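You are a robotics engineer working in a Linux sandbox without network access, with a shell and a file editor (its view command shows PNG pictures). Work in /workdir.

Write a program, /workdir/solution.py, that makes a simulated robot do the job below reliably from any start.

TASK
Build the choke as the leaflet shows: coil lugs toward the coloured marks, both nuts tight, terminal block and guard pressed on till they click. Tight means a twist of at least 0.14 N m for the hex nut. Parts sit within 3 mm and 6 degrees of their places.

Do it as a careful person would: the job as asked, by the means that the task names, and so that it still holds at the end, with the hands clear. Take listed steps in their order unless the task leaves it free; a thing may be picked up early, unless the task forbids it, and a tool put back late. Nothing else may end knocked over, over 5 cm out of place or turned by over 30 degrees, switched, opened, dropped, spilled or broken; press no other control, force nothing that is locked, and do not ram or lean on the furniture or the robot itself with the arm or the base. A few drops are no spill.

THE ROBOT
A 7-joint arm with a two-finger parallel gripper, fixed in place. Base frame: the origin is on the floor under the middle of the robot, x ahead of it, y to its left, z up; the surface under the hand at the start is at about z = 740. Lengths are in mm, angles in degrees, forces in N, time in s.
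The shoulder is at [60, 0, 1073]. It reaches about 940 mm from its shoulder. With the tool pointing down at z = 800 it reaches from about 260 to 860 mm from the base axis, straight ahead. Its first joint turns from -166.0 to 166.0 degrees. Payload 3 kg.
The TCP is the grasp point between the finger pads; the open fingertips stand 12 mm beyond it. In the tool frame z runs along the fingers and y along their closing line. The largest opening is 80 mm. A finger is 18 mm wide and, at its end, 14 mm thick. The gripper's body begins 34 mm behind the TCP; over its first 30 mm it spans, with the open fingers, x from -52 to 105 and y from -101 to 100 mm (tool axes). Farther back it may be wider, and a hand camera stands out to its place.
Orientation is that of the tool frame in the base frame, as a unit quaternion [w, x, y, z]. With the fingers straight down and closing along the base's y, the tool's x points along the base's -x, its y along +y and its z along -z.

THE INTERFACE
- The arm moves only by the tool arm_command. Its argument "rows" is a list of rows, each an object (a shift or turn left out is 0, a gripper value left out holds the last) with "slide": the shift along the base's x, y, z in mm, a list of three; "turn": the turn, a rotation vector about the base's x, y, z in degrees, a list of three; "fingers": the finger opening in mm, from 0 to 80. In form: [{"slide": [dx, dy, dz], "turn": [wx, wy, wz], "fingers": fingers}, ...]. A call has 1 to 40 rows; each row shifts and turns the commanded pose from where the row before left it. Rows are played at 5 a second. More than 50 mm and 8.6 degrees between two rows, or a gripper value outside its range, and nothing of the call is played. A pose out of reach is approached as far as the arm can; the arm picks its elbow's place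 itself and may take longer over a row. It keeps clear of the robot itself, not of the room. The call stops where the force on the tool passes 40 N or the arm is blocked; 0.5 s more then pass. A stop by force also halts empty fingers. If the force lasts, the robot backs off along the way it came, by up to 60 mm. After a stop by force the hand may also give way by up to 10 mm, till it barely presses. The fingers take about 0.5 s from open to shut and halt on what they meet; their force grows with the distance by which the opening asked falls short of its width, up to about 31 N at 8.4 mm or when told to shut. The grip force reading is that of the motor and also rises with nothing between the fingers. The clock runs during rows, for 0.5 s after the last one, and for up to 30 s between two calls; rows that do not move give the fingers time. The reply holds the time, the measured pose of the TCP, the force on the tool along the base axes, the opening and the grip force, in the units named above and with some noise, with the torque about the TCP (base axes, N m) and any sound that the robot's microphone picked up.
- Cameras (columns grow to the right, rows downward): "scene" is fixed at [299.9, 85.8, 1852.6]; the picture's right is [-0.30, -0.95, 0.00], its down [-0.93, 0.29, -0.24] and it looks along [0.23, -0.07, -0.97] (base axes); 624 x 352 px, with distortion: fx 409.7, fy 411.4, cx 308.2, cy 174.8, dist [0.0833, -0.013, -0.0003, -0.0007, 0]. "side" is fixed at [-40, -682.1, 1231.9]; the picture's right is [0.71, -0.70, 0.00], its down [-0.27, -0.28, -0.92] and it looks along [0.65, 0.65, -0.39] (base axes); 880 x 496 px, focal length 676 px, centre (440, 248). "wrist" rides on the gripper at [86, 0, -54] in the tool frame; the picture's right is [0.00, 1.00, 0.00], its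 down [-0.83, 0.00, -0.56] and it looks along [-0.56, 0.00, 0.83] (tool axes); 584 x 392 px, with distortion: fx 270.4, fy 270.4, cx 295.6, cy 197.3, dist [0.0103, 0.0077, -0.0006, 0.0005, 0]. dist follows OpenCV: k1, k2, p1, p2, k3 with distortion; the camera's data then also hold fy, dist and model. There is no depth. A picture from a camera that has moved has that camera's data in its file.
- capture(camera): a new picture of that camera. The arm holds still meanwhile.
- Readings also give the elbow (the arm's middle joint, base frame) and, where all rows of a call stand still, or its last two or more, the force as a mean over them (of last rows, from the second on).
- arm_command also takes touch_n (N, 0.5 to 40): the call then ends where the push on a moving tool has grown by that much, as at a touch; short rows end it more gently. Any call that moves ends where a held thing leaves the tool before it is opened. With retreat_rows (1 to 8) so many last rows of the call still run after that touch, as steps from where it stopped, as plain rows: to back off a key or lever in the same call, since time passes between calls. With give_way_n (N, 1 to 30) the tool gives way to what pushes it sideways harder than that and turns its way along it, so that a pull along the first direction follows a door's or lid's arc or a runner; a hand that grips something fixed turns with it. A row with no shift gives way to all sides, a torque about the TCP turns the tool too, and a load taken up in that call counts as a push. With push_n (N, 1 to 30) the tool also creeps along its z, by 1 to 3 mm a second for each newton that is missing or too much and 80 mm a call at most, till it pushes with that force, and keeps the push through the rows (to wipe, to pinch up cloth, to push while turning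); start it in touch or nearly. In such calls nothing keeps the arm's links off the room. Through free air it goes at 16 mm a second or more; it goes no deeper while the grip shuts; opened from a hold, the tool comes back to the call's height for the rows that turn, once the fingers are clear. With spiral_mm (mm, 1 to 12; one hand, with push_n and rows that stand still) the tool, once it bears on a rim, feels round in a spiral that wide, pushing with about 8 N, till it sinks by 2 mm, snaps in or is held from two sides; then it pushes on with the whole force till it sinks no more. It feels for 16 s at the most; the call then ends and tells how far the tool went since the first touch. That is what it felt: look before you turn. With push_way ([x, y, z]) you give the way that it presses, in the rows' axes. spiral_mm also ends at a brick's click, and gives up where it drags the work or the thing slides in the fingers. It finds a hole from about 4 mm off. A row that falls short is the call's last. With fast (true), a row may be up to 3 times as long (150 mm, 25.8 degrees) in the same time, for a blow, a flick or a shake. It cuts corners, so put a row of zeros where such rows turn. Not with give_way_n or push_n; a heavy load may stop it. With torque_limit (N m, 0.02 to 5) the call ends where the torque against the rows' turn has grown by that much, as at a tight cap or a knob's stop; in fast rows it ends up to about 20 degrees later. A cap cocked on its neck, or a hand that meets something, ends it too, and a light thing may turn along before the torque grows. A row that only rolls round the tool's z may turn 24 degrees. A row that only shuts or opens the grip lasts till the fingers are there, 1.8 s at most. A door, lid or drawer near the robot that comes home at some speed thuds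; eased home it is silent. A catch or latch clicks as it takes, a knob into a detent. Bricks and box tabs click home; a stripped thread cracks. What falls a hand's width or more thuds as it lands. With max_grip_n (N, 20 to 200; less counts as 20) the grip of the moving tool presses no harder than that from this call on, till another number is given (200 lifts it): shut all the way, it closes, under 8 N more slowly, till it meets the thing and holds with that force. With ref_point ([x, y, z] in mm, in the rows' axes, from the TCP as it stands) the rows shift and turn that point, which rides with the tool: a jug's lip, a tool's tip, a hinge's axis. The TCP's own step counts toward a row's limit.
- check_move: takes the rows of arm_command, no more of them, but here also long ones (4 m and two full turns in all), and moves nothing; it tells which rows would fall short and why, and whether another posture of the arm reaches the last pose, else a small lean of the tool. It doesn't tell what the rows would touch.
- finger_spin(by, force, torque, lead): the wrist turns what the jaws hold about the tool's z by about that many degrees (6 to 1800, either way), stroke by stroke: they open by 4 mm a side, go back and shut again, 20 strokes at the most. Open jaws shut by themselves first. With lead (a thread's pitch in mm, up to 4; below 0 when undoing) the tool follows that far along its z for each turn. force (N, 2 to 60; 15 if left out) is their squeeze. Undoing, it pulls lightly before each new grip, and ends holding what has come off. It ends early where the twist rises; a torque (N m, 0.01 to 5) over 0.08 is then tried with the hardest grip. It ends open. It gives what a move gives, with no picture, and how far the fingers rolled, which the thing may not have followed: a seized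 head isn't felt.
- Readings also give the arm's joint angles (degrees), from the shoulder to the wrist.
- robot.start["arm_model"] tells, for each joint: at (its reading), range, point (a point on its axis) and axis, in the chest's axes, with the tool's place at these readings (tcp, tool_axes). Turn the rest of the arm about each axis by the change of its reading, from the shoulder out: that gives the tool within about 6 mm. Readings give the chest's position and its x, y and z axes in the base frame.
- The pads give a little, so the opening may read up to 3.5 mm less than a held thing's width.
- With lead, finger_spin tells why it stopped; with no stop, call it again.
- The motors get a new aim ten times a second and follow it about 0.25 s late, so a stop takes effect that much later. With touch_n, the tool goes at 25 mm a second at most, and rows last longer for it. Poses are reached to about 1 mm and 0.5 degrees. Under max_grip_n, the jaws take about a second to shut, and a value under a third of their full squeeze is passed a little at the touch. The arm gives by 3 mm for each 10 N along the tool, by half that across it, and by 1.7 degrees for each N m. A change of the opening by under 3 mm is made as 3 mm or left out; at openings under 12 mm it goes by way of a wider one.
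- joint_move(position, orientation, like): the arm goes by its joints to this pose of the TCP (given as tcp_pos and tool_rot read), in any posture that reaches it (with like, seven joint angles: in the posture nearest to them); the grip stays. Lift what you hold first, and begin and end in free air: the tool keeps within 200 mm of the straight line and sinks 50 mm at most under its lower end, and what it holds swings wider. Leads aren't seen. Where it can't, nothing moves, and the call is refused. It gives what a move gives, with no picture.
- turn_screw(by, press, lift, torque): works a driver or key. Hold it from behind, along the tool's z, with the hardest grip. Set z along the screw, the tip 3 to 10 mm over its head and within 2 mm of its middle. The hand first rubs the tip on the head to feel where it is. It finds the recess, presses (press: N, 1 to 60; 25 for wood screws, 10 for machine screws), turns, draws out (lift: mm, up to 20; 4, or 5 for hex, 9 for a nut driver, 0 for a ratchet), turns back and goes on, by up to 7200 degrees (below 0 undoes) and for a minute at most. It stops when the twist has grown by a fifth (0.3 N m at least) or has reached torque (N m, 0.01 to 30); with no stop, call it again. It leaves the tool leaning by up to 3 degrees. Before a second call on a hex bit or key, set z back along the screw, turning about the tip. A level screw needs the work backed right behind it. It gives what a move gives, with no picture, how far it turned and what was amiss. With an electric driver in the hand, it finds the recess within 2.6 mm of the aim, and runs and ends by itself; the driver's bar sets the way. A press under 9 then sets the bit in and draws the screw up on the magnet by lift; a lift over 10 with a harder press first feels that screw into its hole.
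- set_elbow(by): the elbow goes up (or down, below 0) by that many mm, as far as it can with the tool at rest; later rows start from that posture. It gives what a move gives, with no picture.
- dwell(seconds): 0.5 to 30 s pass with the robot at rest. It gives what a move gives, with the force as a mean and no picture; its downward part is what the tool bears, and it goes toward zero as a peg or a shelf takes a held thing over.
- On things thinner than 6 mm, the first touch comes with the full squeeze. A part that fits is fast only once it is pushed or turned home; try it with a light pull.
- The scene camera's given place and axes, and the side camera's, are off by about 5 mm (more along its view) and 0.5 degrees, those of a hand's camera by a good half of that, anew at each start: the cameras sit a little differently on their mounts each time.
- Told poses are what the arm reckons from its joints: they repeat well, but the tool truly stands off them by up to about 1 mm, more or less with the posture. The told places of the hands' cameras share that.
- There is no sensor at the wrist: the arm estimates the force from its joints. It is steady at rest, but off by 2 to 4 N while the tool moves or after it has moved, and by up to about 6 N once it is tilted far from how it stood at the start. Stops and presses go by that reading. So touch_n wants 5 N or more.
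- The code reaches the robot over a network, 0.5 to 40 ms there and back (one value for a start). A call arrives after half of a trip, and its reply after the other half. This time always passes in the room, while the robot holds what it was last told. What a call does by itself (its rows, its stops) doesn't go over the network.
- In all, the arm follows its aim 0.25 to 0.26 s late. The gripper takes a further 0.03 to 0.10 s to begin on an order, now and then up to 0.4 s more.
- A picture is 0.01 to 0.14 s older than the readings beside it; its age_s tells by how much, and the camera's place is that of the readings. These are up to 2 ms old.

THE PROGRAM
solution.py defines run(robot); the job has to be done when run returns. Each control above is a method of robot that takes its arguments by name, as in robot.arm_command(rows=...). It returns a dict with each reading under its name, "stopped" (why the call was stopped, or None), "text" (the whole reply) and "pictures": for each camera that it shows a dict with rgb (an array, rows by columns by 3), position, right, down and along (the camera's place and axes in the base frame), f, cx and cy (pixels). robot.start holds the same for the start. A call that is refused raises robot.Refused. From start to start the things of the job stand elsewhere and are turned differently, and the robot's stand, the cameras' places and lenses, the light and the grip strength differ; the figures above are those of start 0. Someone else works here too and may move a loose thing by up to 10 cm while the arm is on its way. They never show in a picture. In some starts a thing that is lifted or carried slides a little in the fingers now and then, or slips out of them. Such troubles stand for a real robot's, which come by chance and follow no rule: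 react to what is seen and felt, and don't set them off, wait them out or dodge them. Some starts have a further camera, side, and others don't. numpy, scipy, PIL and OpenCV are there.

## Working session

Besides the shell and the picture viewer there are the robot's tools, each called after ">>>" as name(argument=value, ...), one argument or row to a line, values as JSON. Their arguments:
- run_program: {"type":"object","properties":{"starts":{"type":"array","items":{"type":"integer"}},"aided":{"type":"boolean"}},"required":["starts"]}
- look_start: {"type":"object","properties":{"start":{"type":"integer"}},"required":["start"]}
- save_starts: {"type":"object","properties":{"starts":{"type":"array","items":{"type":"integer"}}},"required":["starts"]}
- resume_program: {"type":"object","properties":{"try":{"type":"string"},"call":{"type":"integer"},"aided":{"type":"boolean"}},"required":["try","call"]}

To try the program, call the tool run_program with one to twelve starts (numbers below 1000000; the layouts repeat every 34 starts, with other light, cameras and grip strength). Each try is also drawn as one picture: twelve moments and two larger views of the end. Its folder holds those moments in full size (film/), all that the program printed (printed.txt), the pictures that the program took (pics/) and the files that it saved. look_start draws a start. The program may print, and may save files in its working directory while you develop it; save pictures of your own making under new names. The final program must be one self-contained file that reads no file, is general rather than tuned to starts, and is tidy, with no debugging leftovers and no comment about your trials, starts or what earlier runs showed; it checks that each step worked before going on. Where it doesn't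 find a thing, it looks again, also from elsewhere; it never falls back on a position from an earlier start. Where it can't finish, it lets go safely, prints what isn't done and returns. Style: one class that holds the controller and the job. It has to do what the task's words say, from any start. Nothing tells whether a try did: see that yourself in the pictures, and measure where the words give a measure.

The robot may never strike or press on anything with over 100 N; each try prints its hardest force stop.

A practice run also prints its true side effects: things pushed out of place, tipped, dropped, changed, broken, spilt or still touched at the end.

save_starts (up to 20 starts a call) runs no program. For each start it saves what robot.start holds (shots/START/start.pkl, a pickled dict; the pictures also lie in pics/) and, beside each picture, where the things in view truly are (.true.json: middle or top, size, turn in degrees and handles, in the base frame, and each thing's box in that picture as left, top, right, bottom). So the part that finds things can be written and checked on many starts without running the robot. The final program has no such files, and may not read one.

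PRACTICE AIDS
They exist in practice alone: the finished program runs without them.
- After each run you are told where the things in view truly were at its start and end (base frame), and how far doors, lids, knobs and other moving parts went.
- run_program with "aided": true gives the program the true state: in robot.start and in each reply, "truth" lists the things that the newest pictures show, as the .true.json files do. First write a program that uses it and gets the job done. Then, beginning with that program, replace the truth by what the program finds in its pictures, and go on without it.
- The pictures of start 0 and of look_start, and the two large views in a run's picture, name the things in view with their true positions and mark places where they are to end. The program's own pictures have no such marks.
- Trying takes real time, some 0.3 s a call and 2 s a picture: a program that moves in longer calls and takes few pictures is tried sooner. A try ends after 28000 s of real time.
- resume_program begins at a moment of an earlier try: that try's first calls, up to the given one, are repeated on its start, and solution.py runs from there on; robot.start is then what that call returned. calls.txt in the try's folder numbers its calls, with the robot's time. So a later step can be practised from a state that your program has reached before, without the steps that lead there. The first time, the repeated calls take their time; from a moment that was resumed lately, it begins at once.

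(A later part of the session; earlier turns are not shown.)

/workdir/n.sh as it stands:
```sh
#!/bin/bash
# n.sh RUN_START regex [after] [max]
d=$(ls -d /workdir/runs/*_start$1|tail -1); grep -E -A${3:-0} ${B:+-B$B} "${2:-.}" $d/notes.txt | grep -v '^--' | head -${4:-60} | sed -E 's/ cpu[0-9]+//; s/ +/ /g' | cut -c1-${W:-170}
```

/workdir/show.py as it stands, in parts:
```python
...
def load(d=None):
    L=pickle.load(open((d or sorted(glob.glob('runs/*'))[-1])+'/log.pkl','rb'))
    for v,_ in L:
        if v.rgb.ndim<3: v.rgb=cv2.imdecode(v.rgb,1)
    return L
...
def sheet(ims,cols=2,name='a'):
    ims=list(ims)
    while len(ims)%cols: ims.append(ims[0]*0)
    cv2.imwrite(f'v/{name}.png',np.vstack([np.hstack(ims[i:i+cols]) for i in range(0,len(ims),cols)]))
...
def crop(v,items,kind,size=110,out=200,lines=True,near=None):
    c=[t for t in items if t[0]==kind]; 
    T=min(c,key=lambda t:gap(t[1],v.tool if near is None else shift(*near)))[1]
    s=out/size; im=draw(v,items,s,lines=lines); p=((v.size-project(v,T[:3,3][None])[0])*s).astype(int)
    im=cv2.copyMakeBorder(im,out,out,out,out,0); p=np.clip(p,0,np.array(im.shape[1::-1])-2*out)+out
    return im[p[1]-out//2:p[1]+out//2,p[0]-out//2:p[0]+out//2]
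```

View /workdir/runs/028_start80/film.png

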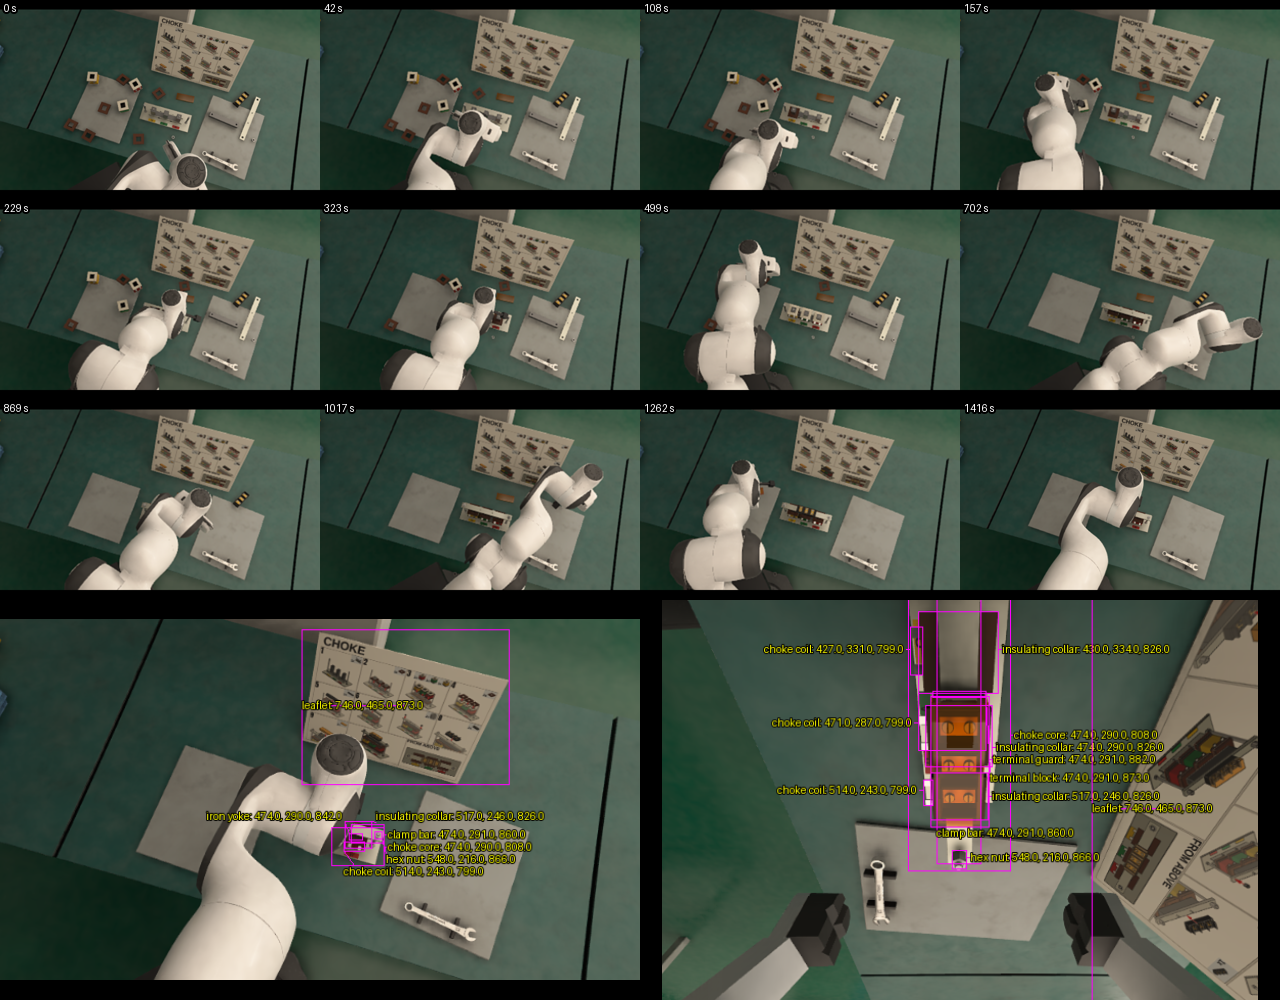

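```bash
cd /workdir && export OMP_NUM_THREADS=1 OPENBLAS_NUM_THREADS=1 && cat > x.py <<'E'
from show import *
ims=[]
L=load('runs/028_start70')
for lines in (False,True):
    for i in (178,185,186,187): ims.append(crop(L[i][0],L[i][1] if i<187 else L[186][1],'yoke',size=260,out=390,lines=lines))
sheet(ims,4)
E
python x.py; W=150 ./n.sh 74 '^40[6-9] |^4[1-9][0-9] ' 0 40 | grep -v 'posture\|STEP'; W=150 ./n.sh 70 'DROP coil' 40 44 | grep -v 'posture\|STEP' | cut -c1-150 | head -24
```

```text
406 c230 v70 inspect coil green [-0.05 0.31 1.36 0.04 -3.11 0.01] 0.40 ((0.00 0.14))
410 c232 v71 inspect coil green [-0.67 -0.23 -0.41 -0.06 -0.34 0. ] 0.35 ((-0.00 0.12))
414 c234 v72 inspect coil green [ 0.18 0.96 1.32 -2.18 -2.33 89.99] 0.34 ((0.00 0.19))
426 c240 v75 fallen coil (([138. 513. 27. -91. -0. -0.] 0.68 0.63) ([138. 513. 27. -91. -0. -0.] 0.68 0.63))
441 c242 v76 inspect coil green [-0.19 0.02 0.05 0.52 -0.59 0.32] 0.60 ((-0.01 0.19))
445 c244 v77 inspect coil green [-0.2 0.45 -0.15 0.45 -0.15 -0.18] 0.64 ((0.00 0.31))
449 c246 v78 inspect coil green [ 0.3 0.44 0.2 -0.04 -0.05 0.04] 0.68 ((0.00 0.56))
449 c246 v78 direct None
449 c246 v78 move coil None
449 c246 v78 push coil (True [-28.52 3.97 0.9 -0.03 0.07 -0. ] [ -7.93 881.51 804.12 0. -0. -31. ])
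459 c250 v79 stop stopped in row 7: changed by as much as was asked [ 934. -121.9 813.5] (0.10 -0.80 0.20) [-6. 77. -4. 43. 5. 29. -2.]
462 c251 v79 stop None [ 898.6 -116.8 804.4] (4.90 -0.80 7.20) [-5. 66. -3. 66. 6. 17. -3.]
463 c252 v79 stop None [ 897.2 -116.5 828.4] (1.90 0.10 -1.40) [-6. 62. -3. 68. 6. 19. -3.]
466 c254 v80 inspect coil green [ 2.39 1.01 5.93 -6.76 -6.94 89.8 ] 0.37 ((0.00 0.04))
471 c256 v81 SETBACK there is no clear way for the arm
473 c259 v82 SETBACK there is no clear way for the arm
476 c262 v83 SETBACK there is no clear way for the arm
478 c265 v84 SETBACK there is no clear way for the arm
480 c268 v85 SETBACK there is no clear way for the arm
483 c271 v86 SETBACK there is no clear way for the arm
485 c273 v86 END
300 c164 v54 DROP coil [157. -53. 147. 0. 0. 11.]
302 c165 v54 heard thud
302 c165 v54 SETBACK the coil slipped out of the fingers
316 c172 v57 fallen coil ()
382 c196 v68 found coil None [ 662.36 430.77 762.87 -53.49 -108.09 78.31] 0.45 0.26
398 c198 v69 inspect coil None [-10.46 -5.61 -3.22 -8.94 14.15 123.01] 0.30 ((-0.49 0.01))
409 c204 v72 fallen coil (([ 70. -180. 30. -99. 1. -7.] 0.81 0.29) ([ -28. -184. 30. 78. -3. -4.] 0.59 0.24))
443 c206 v73 inspect coil None [ 2.47 -5.1 2.86 127.01 127.3 -0.01] 0.32 ((0.16 0.03))
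456 c212 v76 fallen coil (([ -35. -181. 45. -8. -114. 137.] 0.60 0.53) ([ -26. -172. 37. -5. -116. 132.] 0.55 0.51))
489 c214 v77 inspect coil None [ -13.59 1.49 -16.2 -122.78 131.19 1.32] 0.46 ((-0.19 0.12) (0.21 0.05))
493 c216 v78 inspect coil None [ -0.58 -0.68 -0.34 179.8 0.29 -1.28] 0.39 ((0.18 0.15))
497 c218 v79 inspect coil None [ -0.13 -0.12 0.13 0.29 1.65 -177.9 ] 0.37 ((0.17 0.19))
512 c224 v82 fallen coil (([ -59. -165. 41. -83. -70. -65.] 0.58 0.20))
542 c226 v83 inspect coil yellow [-3.39 -3.37 -1.83 1.69 4.97 95.02] 0.36 ((-0.11 0.07))
554 c232 v86 fallen coil (([ -51. -159. 85. -7. 130. 108.] 0.57 0.43) ([ -56. -202. 85. 55. -49. 64.] 0.57 0.20))
587 c234 v87 inspect coil None [ -30.55 -53.5 0.9 -0.44 4.11 -169.76] 0.79 ((-0.23 0.19) (0.21 0.08))
592 c236 v88 inspect coil None [-49.43 -7.11 0.02 -0.1 0.11 1.78] 0.53 ((-0.23 0.20) (-0.23 0.16) (-0.23 0.11))
596 c238 v89 inspect coil None [ -0.43 15.85 0.11 -179.69 0.48 0.18] 0.39 ((0.22 0.09))
610 c244 v92 fallen coil (([ -81. -197. 91. 25. -80. 115.] 0.56 0.33))
642 c246 v93 inspect coil None [-34.83 43.83 -17.69 -45.75 172.36 -12.74] 0.58 ((-0.25 0.02))
652 c252 v96 fallen coil ()
685 c254 v97 inspect coil red [-0.01 -0.54 0.97 -0.12 0.28 -0.01] 0.70 ((1.00 0.46) (1.00 0.45))
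690 c256 v98 inspect coil red [-0.73 0.01 -0.49 0.22 0.15 -0.03] 0.64 ((1.00 0.78) (1.00 0.77))
698 c259 v99 inspect coil red [-0.04 0.07 0.05 -0.02 0.08 -0.03] 0.61 ((1.00 1.10) (1.00 1.10))
```

View /workdir/v/a.png

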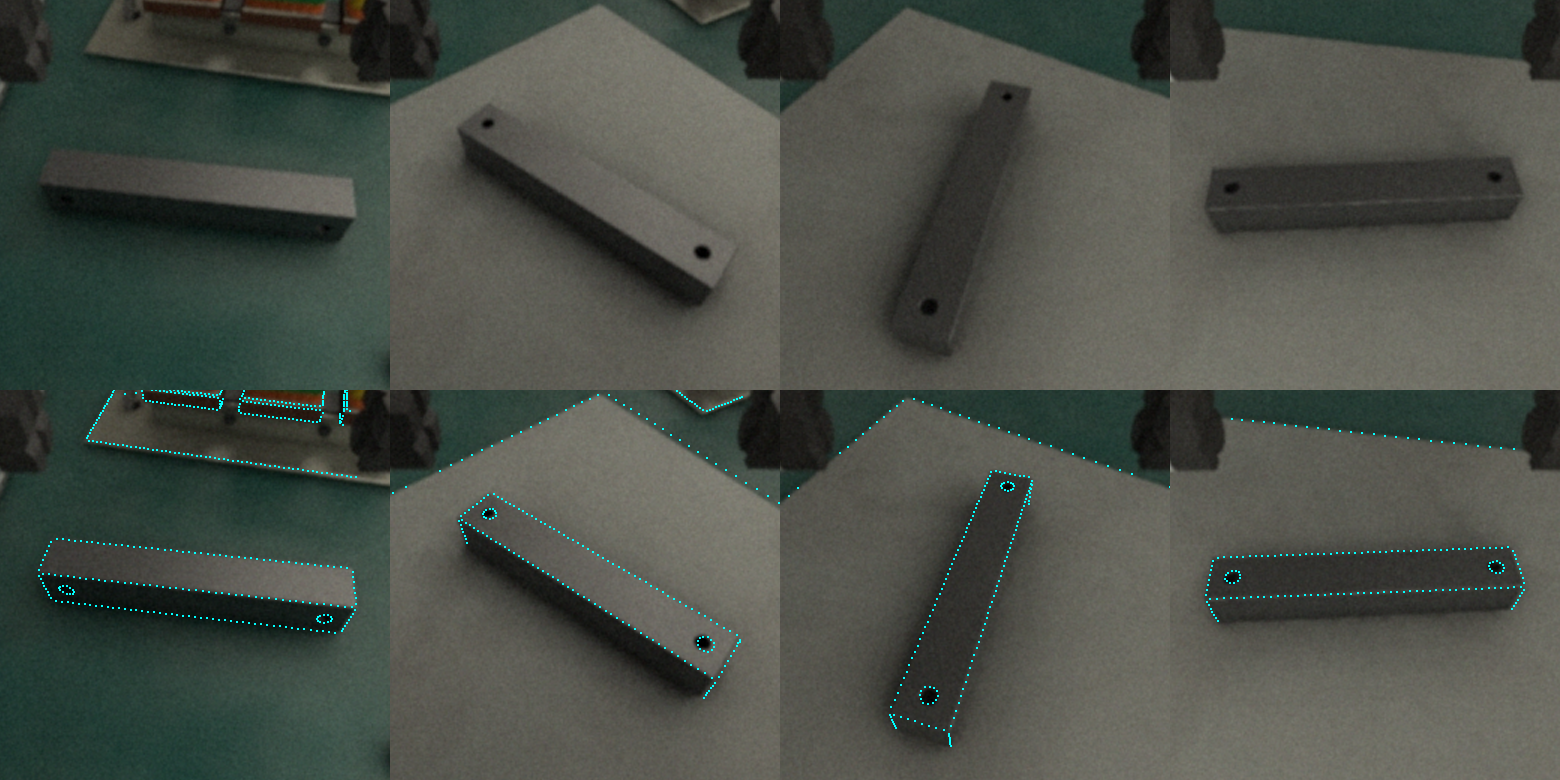

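```bash
cd /workdir; ls; wc -l src/*.py final.py; cat mk.py; cat ed.py
```

```text
M0.npy
M1.npy
__pycache__
cal0.pkl
dev.py
devsol.py
dry.py
ed.py
f2.py
f3.py
f4.py
f_control_old.py
final.py
fitdims.py
geo.py
keep.py
log0.pkl
log1.pkl
mk.py
mkworld.py
n.sh
ph.py
pics
plot.py
r2
rp.py
runs
sf.py
shots
show.py
sol.py
solution.py
src
src_020
src_022
src_024
src_026
st.py
start0
surv.py
sv.py
t1.py
t2.py
t3.py
t4.py
tr.py
v
why.py
x.py
y.py
   225 src/a_geometry.py
   204 src/b_parts.py
   146 src/c_vision.py
   243 src/d_search.py
    72 src/e_arm.py
  1266 src/f_control.py
  2131 final.py
  4287 total
import glob,re
s=''.join(open(f).read() for f in sorted(glob.glob('/workdir/src/*.py')))
open('/workdir/sol.py','w').write(s)
open('/workdir/final.py','w').write(''.join(l for l in s.splitlines(True) if not re.match(r'\s*self\.note',l)))
compile(open('/workdir/final.py').read(),'final','exec')
def rep(old,new,f='f_control'):
    p=f'/workdir/src/{f}.py'; s=open(p).read()
    assert s.count(old)==1,(s.count(old),old[:80]); open(p,'w').write(s.replace(old,new))
def method(name,new,f='f_control'):
    """Replaces a whole method (or function) by new text."""
    import re
    p=f'/workdir/src/{f}.py'; s=open(p).read(); ind='    ' if f=='f_control' else ''
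    m=re.search(rf'^{ind}def {name}\(.*?(?=^{ind}(?:def |@|# -----)|^def |^[A-Z]|\Z)',s,re.S|re.M); assert m,name
    tail='\n' if ind else '\n\n'
    open(p,'w').write(s[:m.start()]+(new.strip('\n')+'\n'+tail if new.strip() else '')+s[m.end():])
```

```bash
cd /workdir; grep -n "^    def \|^def \|^class " src/f_control.py | awk -F'def ' '{printf "%s%s\n",$1,$2}' | cut -c1-130; sed -n 1,60p src/f_control.py
```

```text
12:class ChokeBuilder:
18:    __init__(self, robot):
41:    read(self, reply):
47:    follow(self, path, opening=None, **options):
64:    stopping_place(self, path):
71:    line(A, B, stride=25., degrees=6.):
76:    move(self, goal, stride=20., **options):
79:    rise(self, height, stride=20., **options):
82:    set_fingers(self, opening):
85:    grip(self, width):
91:    settle(self, goal):
105:    arc(self, a, b):
120:    way_room(self, T, openings):
123:    route(self, start, goal, openings):
138:    mend_posture(self):
152:    low_way(self, goal):
162:    paced(self, path, openings):
168:    travel(self, goal, opening=None):
179:    ground(self):
184:    others(self, *but):
187:    loose(self):
190:    room(self, T, opening, but=None, carrying=False, things=None):
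204:    free_above(self, T, opening, but=None, things=None):
211:    reaches(self, poses, but=None):
223:    grasps(self, part, leans):
247:    fit_fingers(self, part, g):
271:    way_on(self, step, G, opening, but=None):
298:    leans_for(self, step):
303:    plan_direct(self, part, step):
318:    free_spots(self, part):
334:    plan_set_down(self, part, G, opening, up, tipped, step=None):
360:    supposing(part, lying, plan):
367:    is_of_use(self, part, step):
373:    plan_move(self, part, step=None):
383:    slid(self, part, motion):
399:    pushes(self, part, at, motion):
419:    drags(self, part, at, opening):
426:    slides(self, part):
445:    plan_slide(self, part, step=None):
474:    snap(self):
485:    snap_from(self, T):
489:    look_at(self, point, distance, roll=0., pitch=0., but=None):
509:    overview(self, azimuth, radius, tilt):
518:    plans(self, views, middle, size):
523:    measure(self, kind, T, views, but=None):
554:    taken(self, kind, T):
559:    at_hand(self, T):
564:    leads(self, kind, lie, views, plan_at, most):
588:    missing(self, kind):
591:    find_missing(self, kinds, views, plan_at, any_way=False, beyond_doubt=False):
606:    forget(self, part):
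612:    has_moved(self, o, views, least):
618:    forget_moved(self, views):
626:    catch_up(self, views):
632:    find_core(self):
648:    sweep(self, seen=()):
659:    survey(self):
679:    calibrate(self, views, earlier):
689:    search_bench(self):
698:    search_lost(self):
713:    find_fallen(self, kind, views, plan_at, middle):
736:    count_if_seated(self, part):
748:    count_as_built(self, step, part):
752:    inspect(self, part):
777:    look_in_hand(self, view):
799:    check_hold(self):
806:    check_still_there(self, part):
816:    take(self, part, g):
850:    above_ground(self, T, opening):
855:    let_go(self):
860:    set_down(self, release=None, up=None):
879:    carry(self, part, step=None):
891:    slide(self, part, step=None):
918:    choose(self, step):
932:    fetch(self, step):
946:    make_way(self, part, step):
961:    clear_away(self, part):
970:    line_up(self, step, hover):
994:    find_core_again(self):
1006:    put_on(self, step):
1027:    way_for_held(self, step):
1034:    insert(self, step, home, lift):
1058:    heard_click(self):
1061:    check_seated(self, step):
1088:    press_down(self, step, T):
1105:    see_nut(self, step, anew=False):
1125:    at_nut(self, nut, roll):
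1131:    roll_by(self, degrees):
1136:    go_to_nut(self, step):
1146:    grip_nut(self, nut):
1158:    release_nut(self, step, turned):
1164:    run_down(self, step):
1176:    tighten(self, step, stride):
1194:    fasten(self, step):
1208:    back_off(self):
1216:    attempt(self, name, action, times=8):
1231:    do(self, step):
1248:    withdraw(self):
1253:    to_do(self):
1256:    run(self):
1265:run(robot):

# ---------------------------------------------------------------- the controller and the job

TOUCH = 8.  # N
STANDOFF = 55.
BERTH, NARROW_BERTH = 5., .8  # the most room that the fingers leave round anything: as a rule, and where there is no other way
FAR_OUT = 780.  # from the shoulder's axis
LEAST_PAD_AREA = 35.  # square mm
ALL_LEANS = (0, *(side * lean for lean in (10, 18, 25, 32, 39, 46, 55, 62, 69) for side in (-1, 1)))


class ChokeBuilder:
    """Moves the robot, keeps track of what is where, and does the job.

    A method raises RuntimeError where something goes wrong that another attempt may mend.
    """

    def __init__(self, robot):
        self.robot = robot
        self.arm = make_arm(robot.start)
        self.read(robot.start)
        self.aim = self.tool
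        self.mount = np.eye(4)
        self.grey = np.array([130., 127., 121.])
        self.bench = 740.
        self.boards = []
        self.things = []
        self.lost = []
        self.doubted = []
        self.barred = []
        self.sweeps = self.setbacks = 0
        self.widest_berth = BERTH
        self.core = None
        self.built = {}
        self.done = set()
        self.held = self.grasp = self.width = None
        self.clicked = False

    # ------------------------------------------------------------ moving

    def read(self, reply):
        w, x, y, z = reply['tool_rot']
        self.tool = pose(Rotation.from_quat([x, y, z, w]).as_matrix(), reply['tcp_pos'])
        self.opening = reply['gripper_width']
        self.reply = reply

    def follow(self, path, opening=None, **options):
        """Plays a list of tool poses, one a row.  Tells whether the call ran to its end."""
        for first in range(0, len(path), 40):
            part = path[first:first + 40]
            steps = [step_between(a, b) for a, b in zip([self.aim] + part, part)]
            rows = [{'slide': s[:3].tolist(), 'turn': s[3:].tolist()} for s in steps]
            if opening is not None:
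                rows[0]['fingers'] = float(np.clip(opening, 0, 80))
            self.read(self.robot.arm_command(rows=rows, **options))
            ended = not self.reply['stopped'] and np.linalg.norm(step_between(self.tool, part[-1])) < 6
            self.aim = part[-1] if ended else self.stopping_place([self.aim] + part)
            self.note_stop(ended)
            self.check_hold()
            if not ended:
```

```bash
cd /workdir; sed -n 60,222p src/f_control.py
```

```text
            if not ended:
                return False
        return True

    def stopping_place(self, path):
        """The commanded pose after a stop: the point of the path that is next to the tool."""
        fine = [path[0]] + [T for a, b in zip(path, path[1:]) for T in self.line(a, b, .4, .4)]
        nearest = min(fine, key=lambda T: gap(T, self.tool) + 30 * np.abs(T - self.tool)[:3, :3].max())
        return nearest if np.linalg.norm(step_between(nearest, self.tool)) < 3 else self.tool

    @staticmethod
    def line(A, B, stride=25., degrees=6.):
        step = step_between(A, B)
        count = int(max(np.linalg.norm(step[:3]) / stride, np.linalg.norm(step[3:]) / degrees)) + 1
        return [stepped(A, step * k / count) for k in range(1, count + 1)]

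    def move(self, goal, stride=20., **options):
        return self.follow(self.line(self.aim, goal, stride), **options)

    def rise(self, height, stride=20., **options):
        return self.move(shift(z=height) @ self.aim, stride, **options)

    def set_fingers(self, opening):
        self.follow([self.aim], opening)

    def grip(self, width):
        """Shuts the fingers, again if a jolt halts them.  Tells whether they squeeze something of about that width."""
        any(self.follow([self.aim], 0) for _ in range(3))
        self.note('grip', self.opening, self.reply['grasp_force'])
        return -1.9 < self.opening - width < 1.4 and self.reply['grasp_force'] > 10

    def settle(self, goal):
        """Comes down to a pose as exactly as the friction in the joints lets it."""
        end = goal
        for attempt in range(8):
            start = shift(z=3) @ end
            if not self.follow(self.line(self.aim, start, 15) + [start] + self.line(start, end, 2)):
                raise RuntimeError('the hand met something on its way')
            error = step_between(self.tool, goal)
            self.note('settle', error)
            if max(np.linalg.norm(error[:2]), abs(error[5]) * self.held.shape.radius / 80) < .3 + attempt / 30:
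                break
            end = stepped(end, .7 * error)
        self.aim = self.tool

    def arc(self, a, b):
        """Poses from one set of polar values to another, starting and ending gently."""
        rough = [from_polar(self.arm, a + (b - a) * k / 8) for k in range(9)]
        steps = np.array([step_between(A, B) for A, B in zip(rough, rough[1:])])
        stride, degrees = (36, 7) if self.held else (46, 8)
        length = 8 * max(np.linalg.norm(steps[:, :3], axis=1).max() / stride,
                         np.linalg.norm(steps[:, 3:], axis=1).max() / degrees)
        if length < .01:
            return []
        count = int(length) + 3
        speeds = np.minimum(1, np.minimum(np.arange(1, count + 1), np.arange(count, 0, -1)) / 3)
        if speeds.sum() < length:
            speeds = np.insert(speeds, count // 2, 1.)
        return [from_polar(self.arm, a + (b - a) * k) for k in np.cumsum(speeds) / speeds.sum()]

    def way_room(self, T, openings):
        return min(self.room(T, opening, carrying=True) for opening in openings)

    def route(self, start, goal, openings):
        """The lowest way up, across and down to a pose that is clear at each of some openings; or None."""
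        a, b = polar(self.arm, start), polar(self.arm, goal)
        lowest = max(a[2], b[2])
        if gap(start, goal) > 70:
            lowest = max(lowest, self.bench + (110 if self.held else 85))
        for radius, lift in [(radius, lift) for radius in (1000, 620, 480) for lift in (0, 30, 60, 100, 150, 220)]:
            stops = [np.r_[v[0], min(v[1], r), lowest + lift, v[3:]]
                     for v, r in ((a, 1000), (a, radius), (b, radius), (b, 1000))]
            across = [T for u, v in zip(stops, stops[1:]) for T in self.arc(u, v)]
            path = self.arc(a, stops[0]) + across + self.arc(stops[-1], b) or [goal]
            if all(self.way_room(T, openings) > 8 for T in across) and self.reaches(path[1:] + [goal]).min() > -3:
                return path
        return None

    def mend_posture(self):
        """Brings the arm back to its usual posture, elbow up, if it has drifted from it and there is room."""
        now, usual = np.array(self.reply['joint angles']), postures(self.arm, [self.aim])[0][0]
        if abs(now - usual)[2] > 25 and usual[3] < self.arm.range[3, 1] - 2:
            turns, places = forward(self.arm, np.linspace(now, usual, 7))[:2]
            if all(self.room(pose(R, p), self.opening, carrying=True) > 20 for R, p in zip(turns, places)):
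                x, y, z, w = Rotation.from_matrix(self.aim[:3, :3]).as_quat()
                with suppress(self.robot.Refused):
                    self.read(self.robot.joint_move(position=self.aim[:3, 3].tolist(), orientation=[w, x, y, z],
                                                    like=usual.tolist()))
                self.note('posture', now.round(), np.round(self.reply['joint angles']), step_between(self.aim, self.tool), self.reply['stopped'])
                self.aim = self.stopping_place([self.aim])
                self.check_hold()

    def low_way(self, goal):
        """The first stretch of the way to a higher pose, for as far as the held part can be carried low."""
        a, b = polar(self.arm, self.aim), polar(self.arm, goal)
        for share in np.linspace(1, .2, 9) if self.held and b[2] > a[2] + 20 else ():
            path = self.arc(a, np.r_[a[:2] + share * (b - a)[:2], a[2], b[3:]])
            if path and all(self.room(T, self.opening, carrying=True) > 12 for T in path[::-1]) \
                    and self.reaches(path).min() > 0 and self.route(path[-1], goal, [self.opening]):
                return path
        return []

    def paced(self, path, openings):
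        """A path with more rows where it passes close to something, so that the hand goes slowly there."""
        rooms = [self.way_room(T, openings) for T in [self.aim] + path]
        return [T for A, B, a, b in zip([self.aim] + path, path, rooms, rooms[1:])
                for T in self.line(A, B, max(10, 2 * min(a, b)), 8.5)]

    def travel(self, goal, opening=None):
        self.mend_posture()
        low, openings = self.low_way(goal), {round(w) for w in (self.opening, opening) if w is not None}
        path = self.route(low[-1] if low else self.aim, goal, openings)
        if path is None or not self.follow(self.paced(low + path, openings) + [goal], opening):
            self.barred.append(goal)
            raise RuntimeError('the arm was stopped on its way' if path else 'there is no clear way for the arm')

    # ------------------------------------------------------------ what the hand can do where

    @property
    def ground(self):
        """What a loose part may lie on."""
        plate = [thing('plate', self.core.pose, PLATE, margin=self.core.margin)] if self.core else []
        return [thing('bench', shift(z=self.bench), BENCH, margin=.6)] + self.boards + plate

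    def others(self, *but):
        return [o for o in self.things if o is not self.held and not any(o is b for b in but)]

    def loose(self):
        return [o for o in self.others() if o.kind in PARTS and not o.seated]

    def room(self, T, opening, but=None, carrying=False, things=None):
        """The room that the hand has at pose T, beyond what it should leave around everything."""
        jaws = fingers(round(opening))
        least = 30.
        for other in self.ground + self.others() if things is None else things:
            least = min(least, clearance(PALM, T, other.shape, other.pose) - max(other.margin, 2.5))
            if other is not but:
                least = min(least, clearance(jaws, T, other.shape, other.pose) - min(other.margin, self.widest_berth))
            if carrying and self.held:
                least = min(least, clearance(self.held.shape, T @ inv(self.grasp), other.shape, other.pose))
            if least < -12:
                break
        return least

    def free_above(self, T, opening, but=None, things=None):
        """Whether the hand can come straight down to pose T, and has not been stopped there before."""
        if any(gap(T, B) < 15 and np.linalg.norm(step_between(T, B)[3:]) < 14 for B in self.barred[-4:]):
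            return False
        return all(self.room(shift(z=h) @ T, opening, but, things=things) > -.2
                   for h in np.arange(0, max(self.bench + STUD_TOP + 25 - T[2, 3], 1), 11))

    def reaches(self, poses, but=None):
        """For each pose, the degrees that the joints have to spare; below 0 if the arm can't be there."""
        joints, spare = postures(self.arm, poses)
        balls = forearms(self.arm, joints).reshape(-1, 3)
        for other in self.ground + self.others(but):
            local = apply(inv(other.pose), balls)
            hit = ((local > other.shape.low - FOREARM_RADIUS) & (local < other.shape.high + FOREARM_RADIUS)).all(1)
            if hit.any():
                hit[hit] = outside(other.shape, local[hit]) < FOREARM_RADIUS
                spare[hit.reshape(len(spare), -1).any(1)] = -10.
        return spare
```

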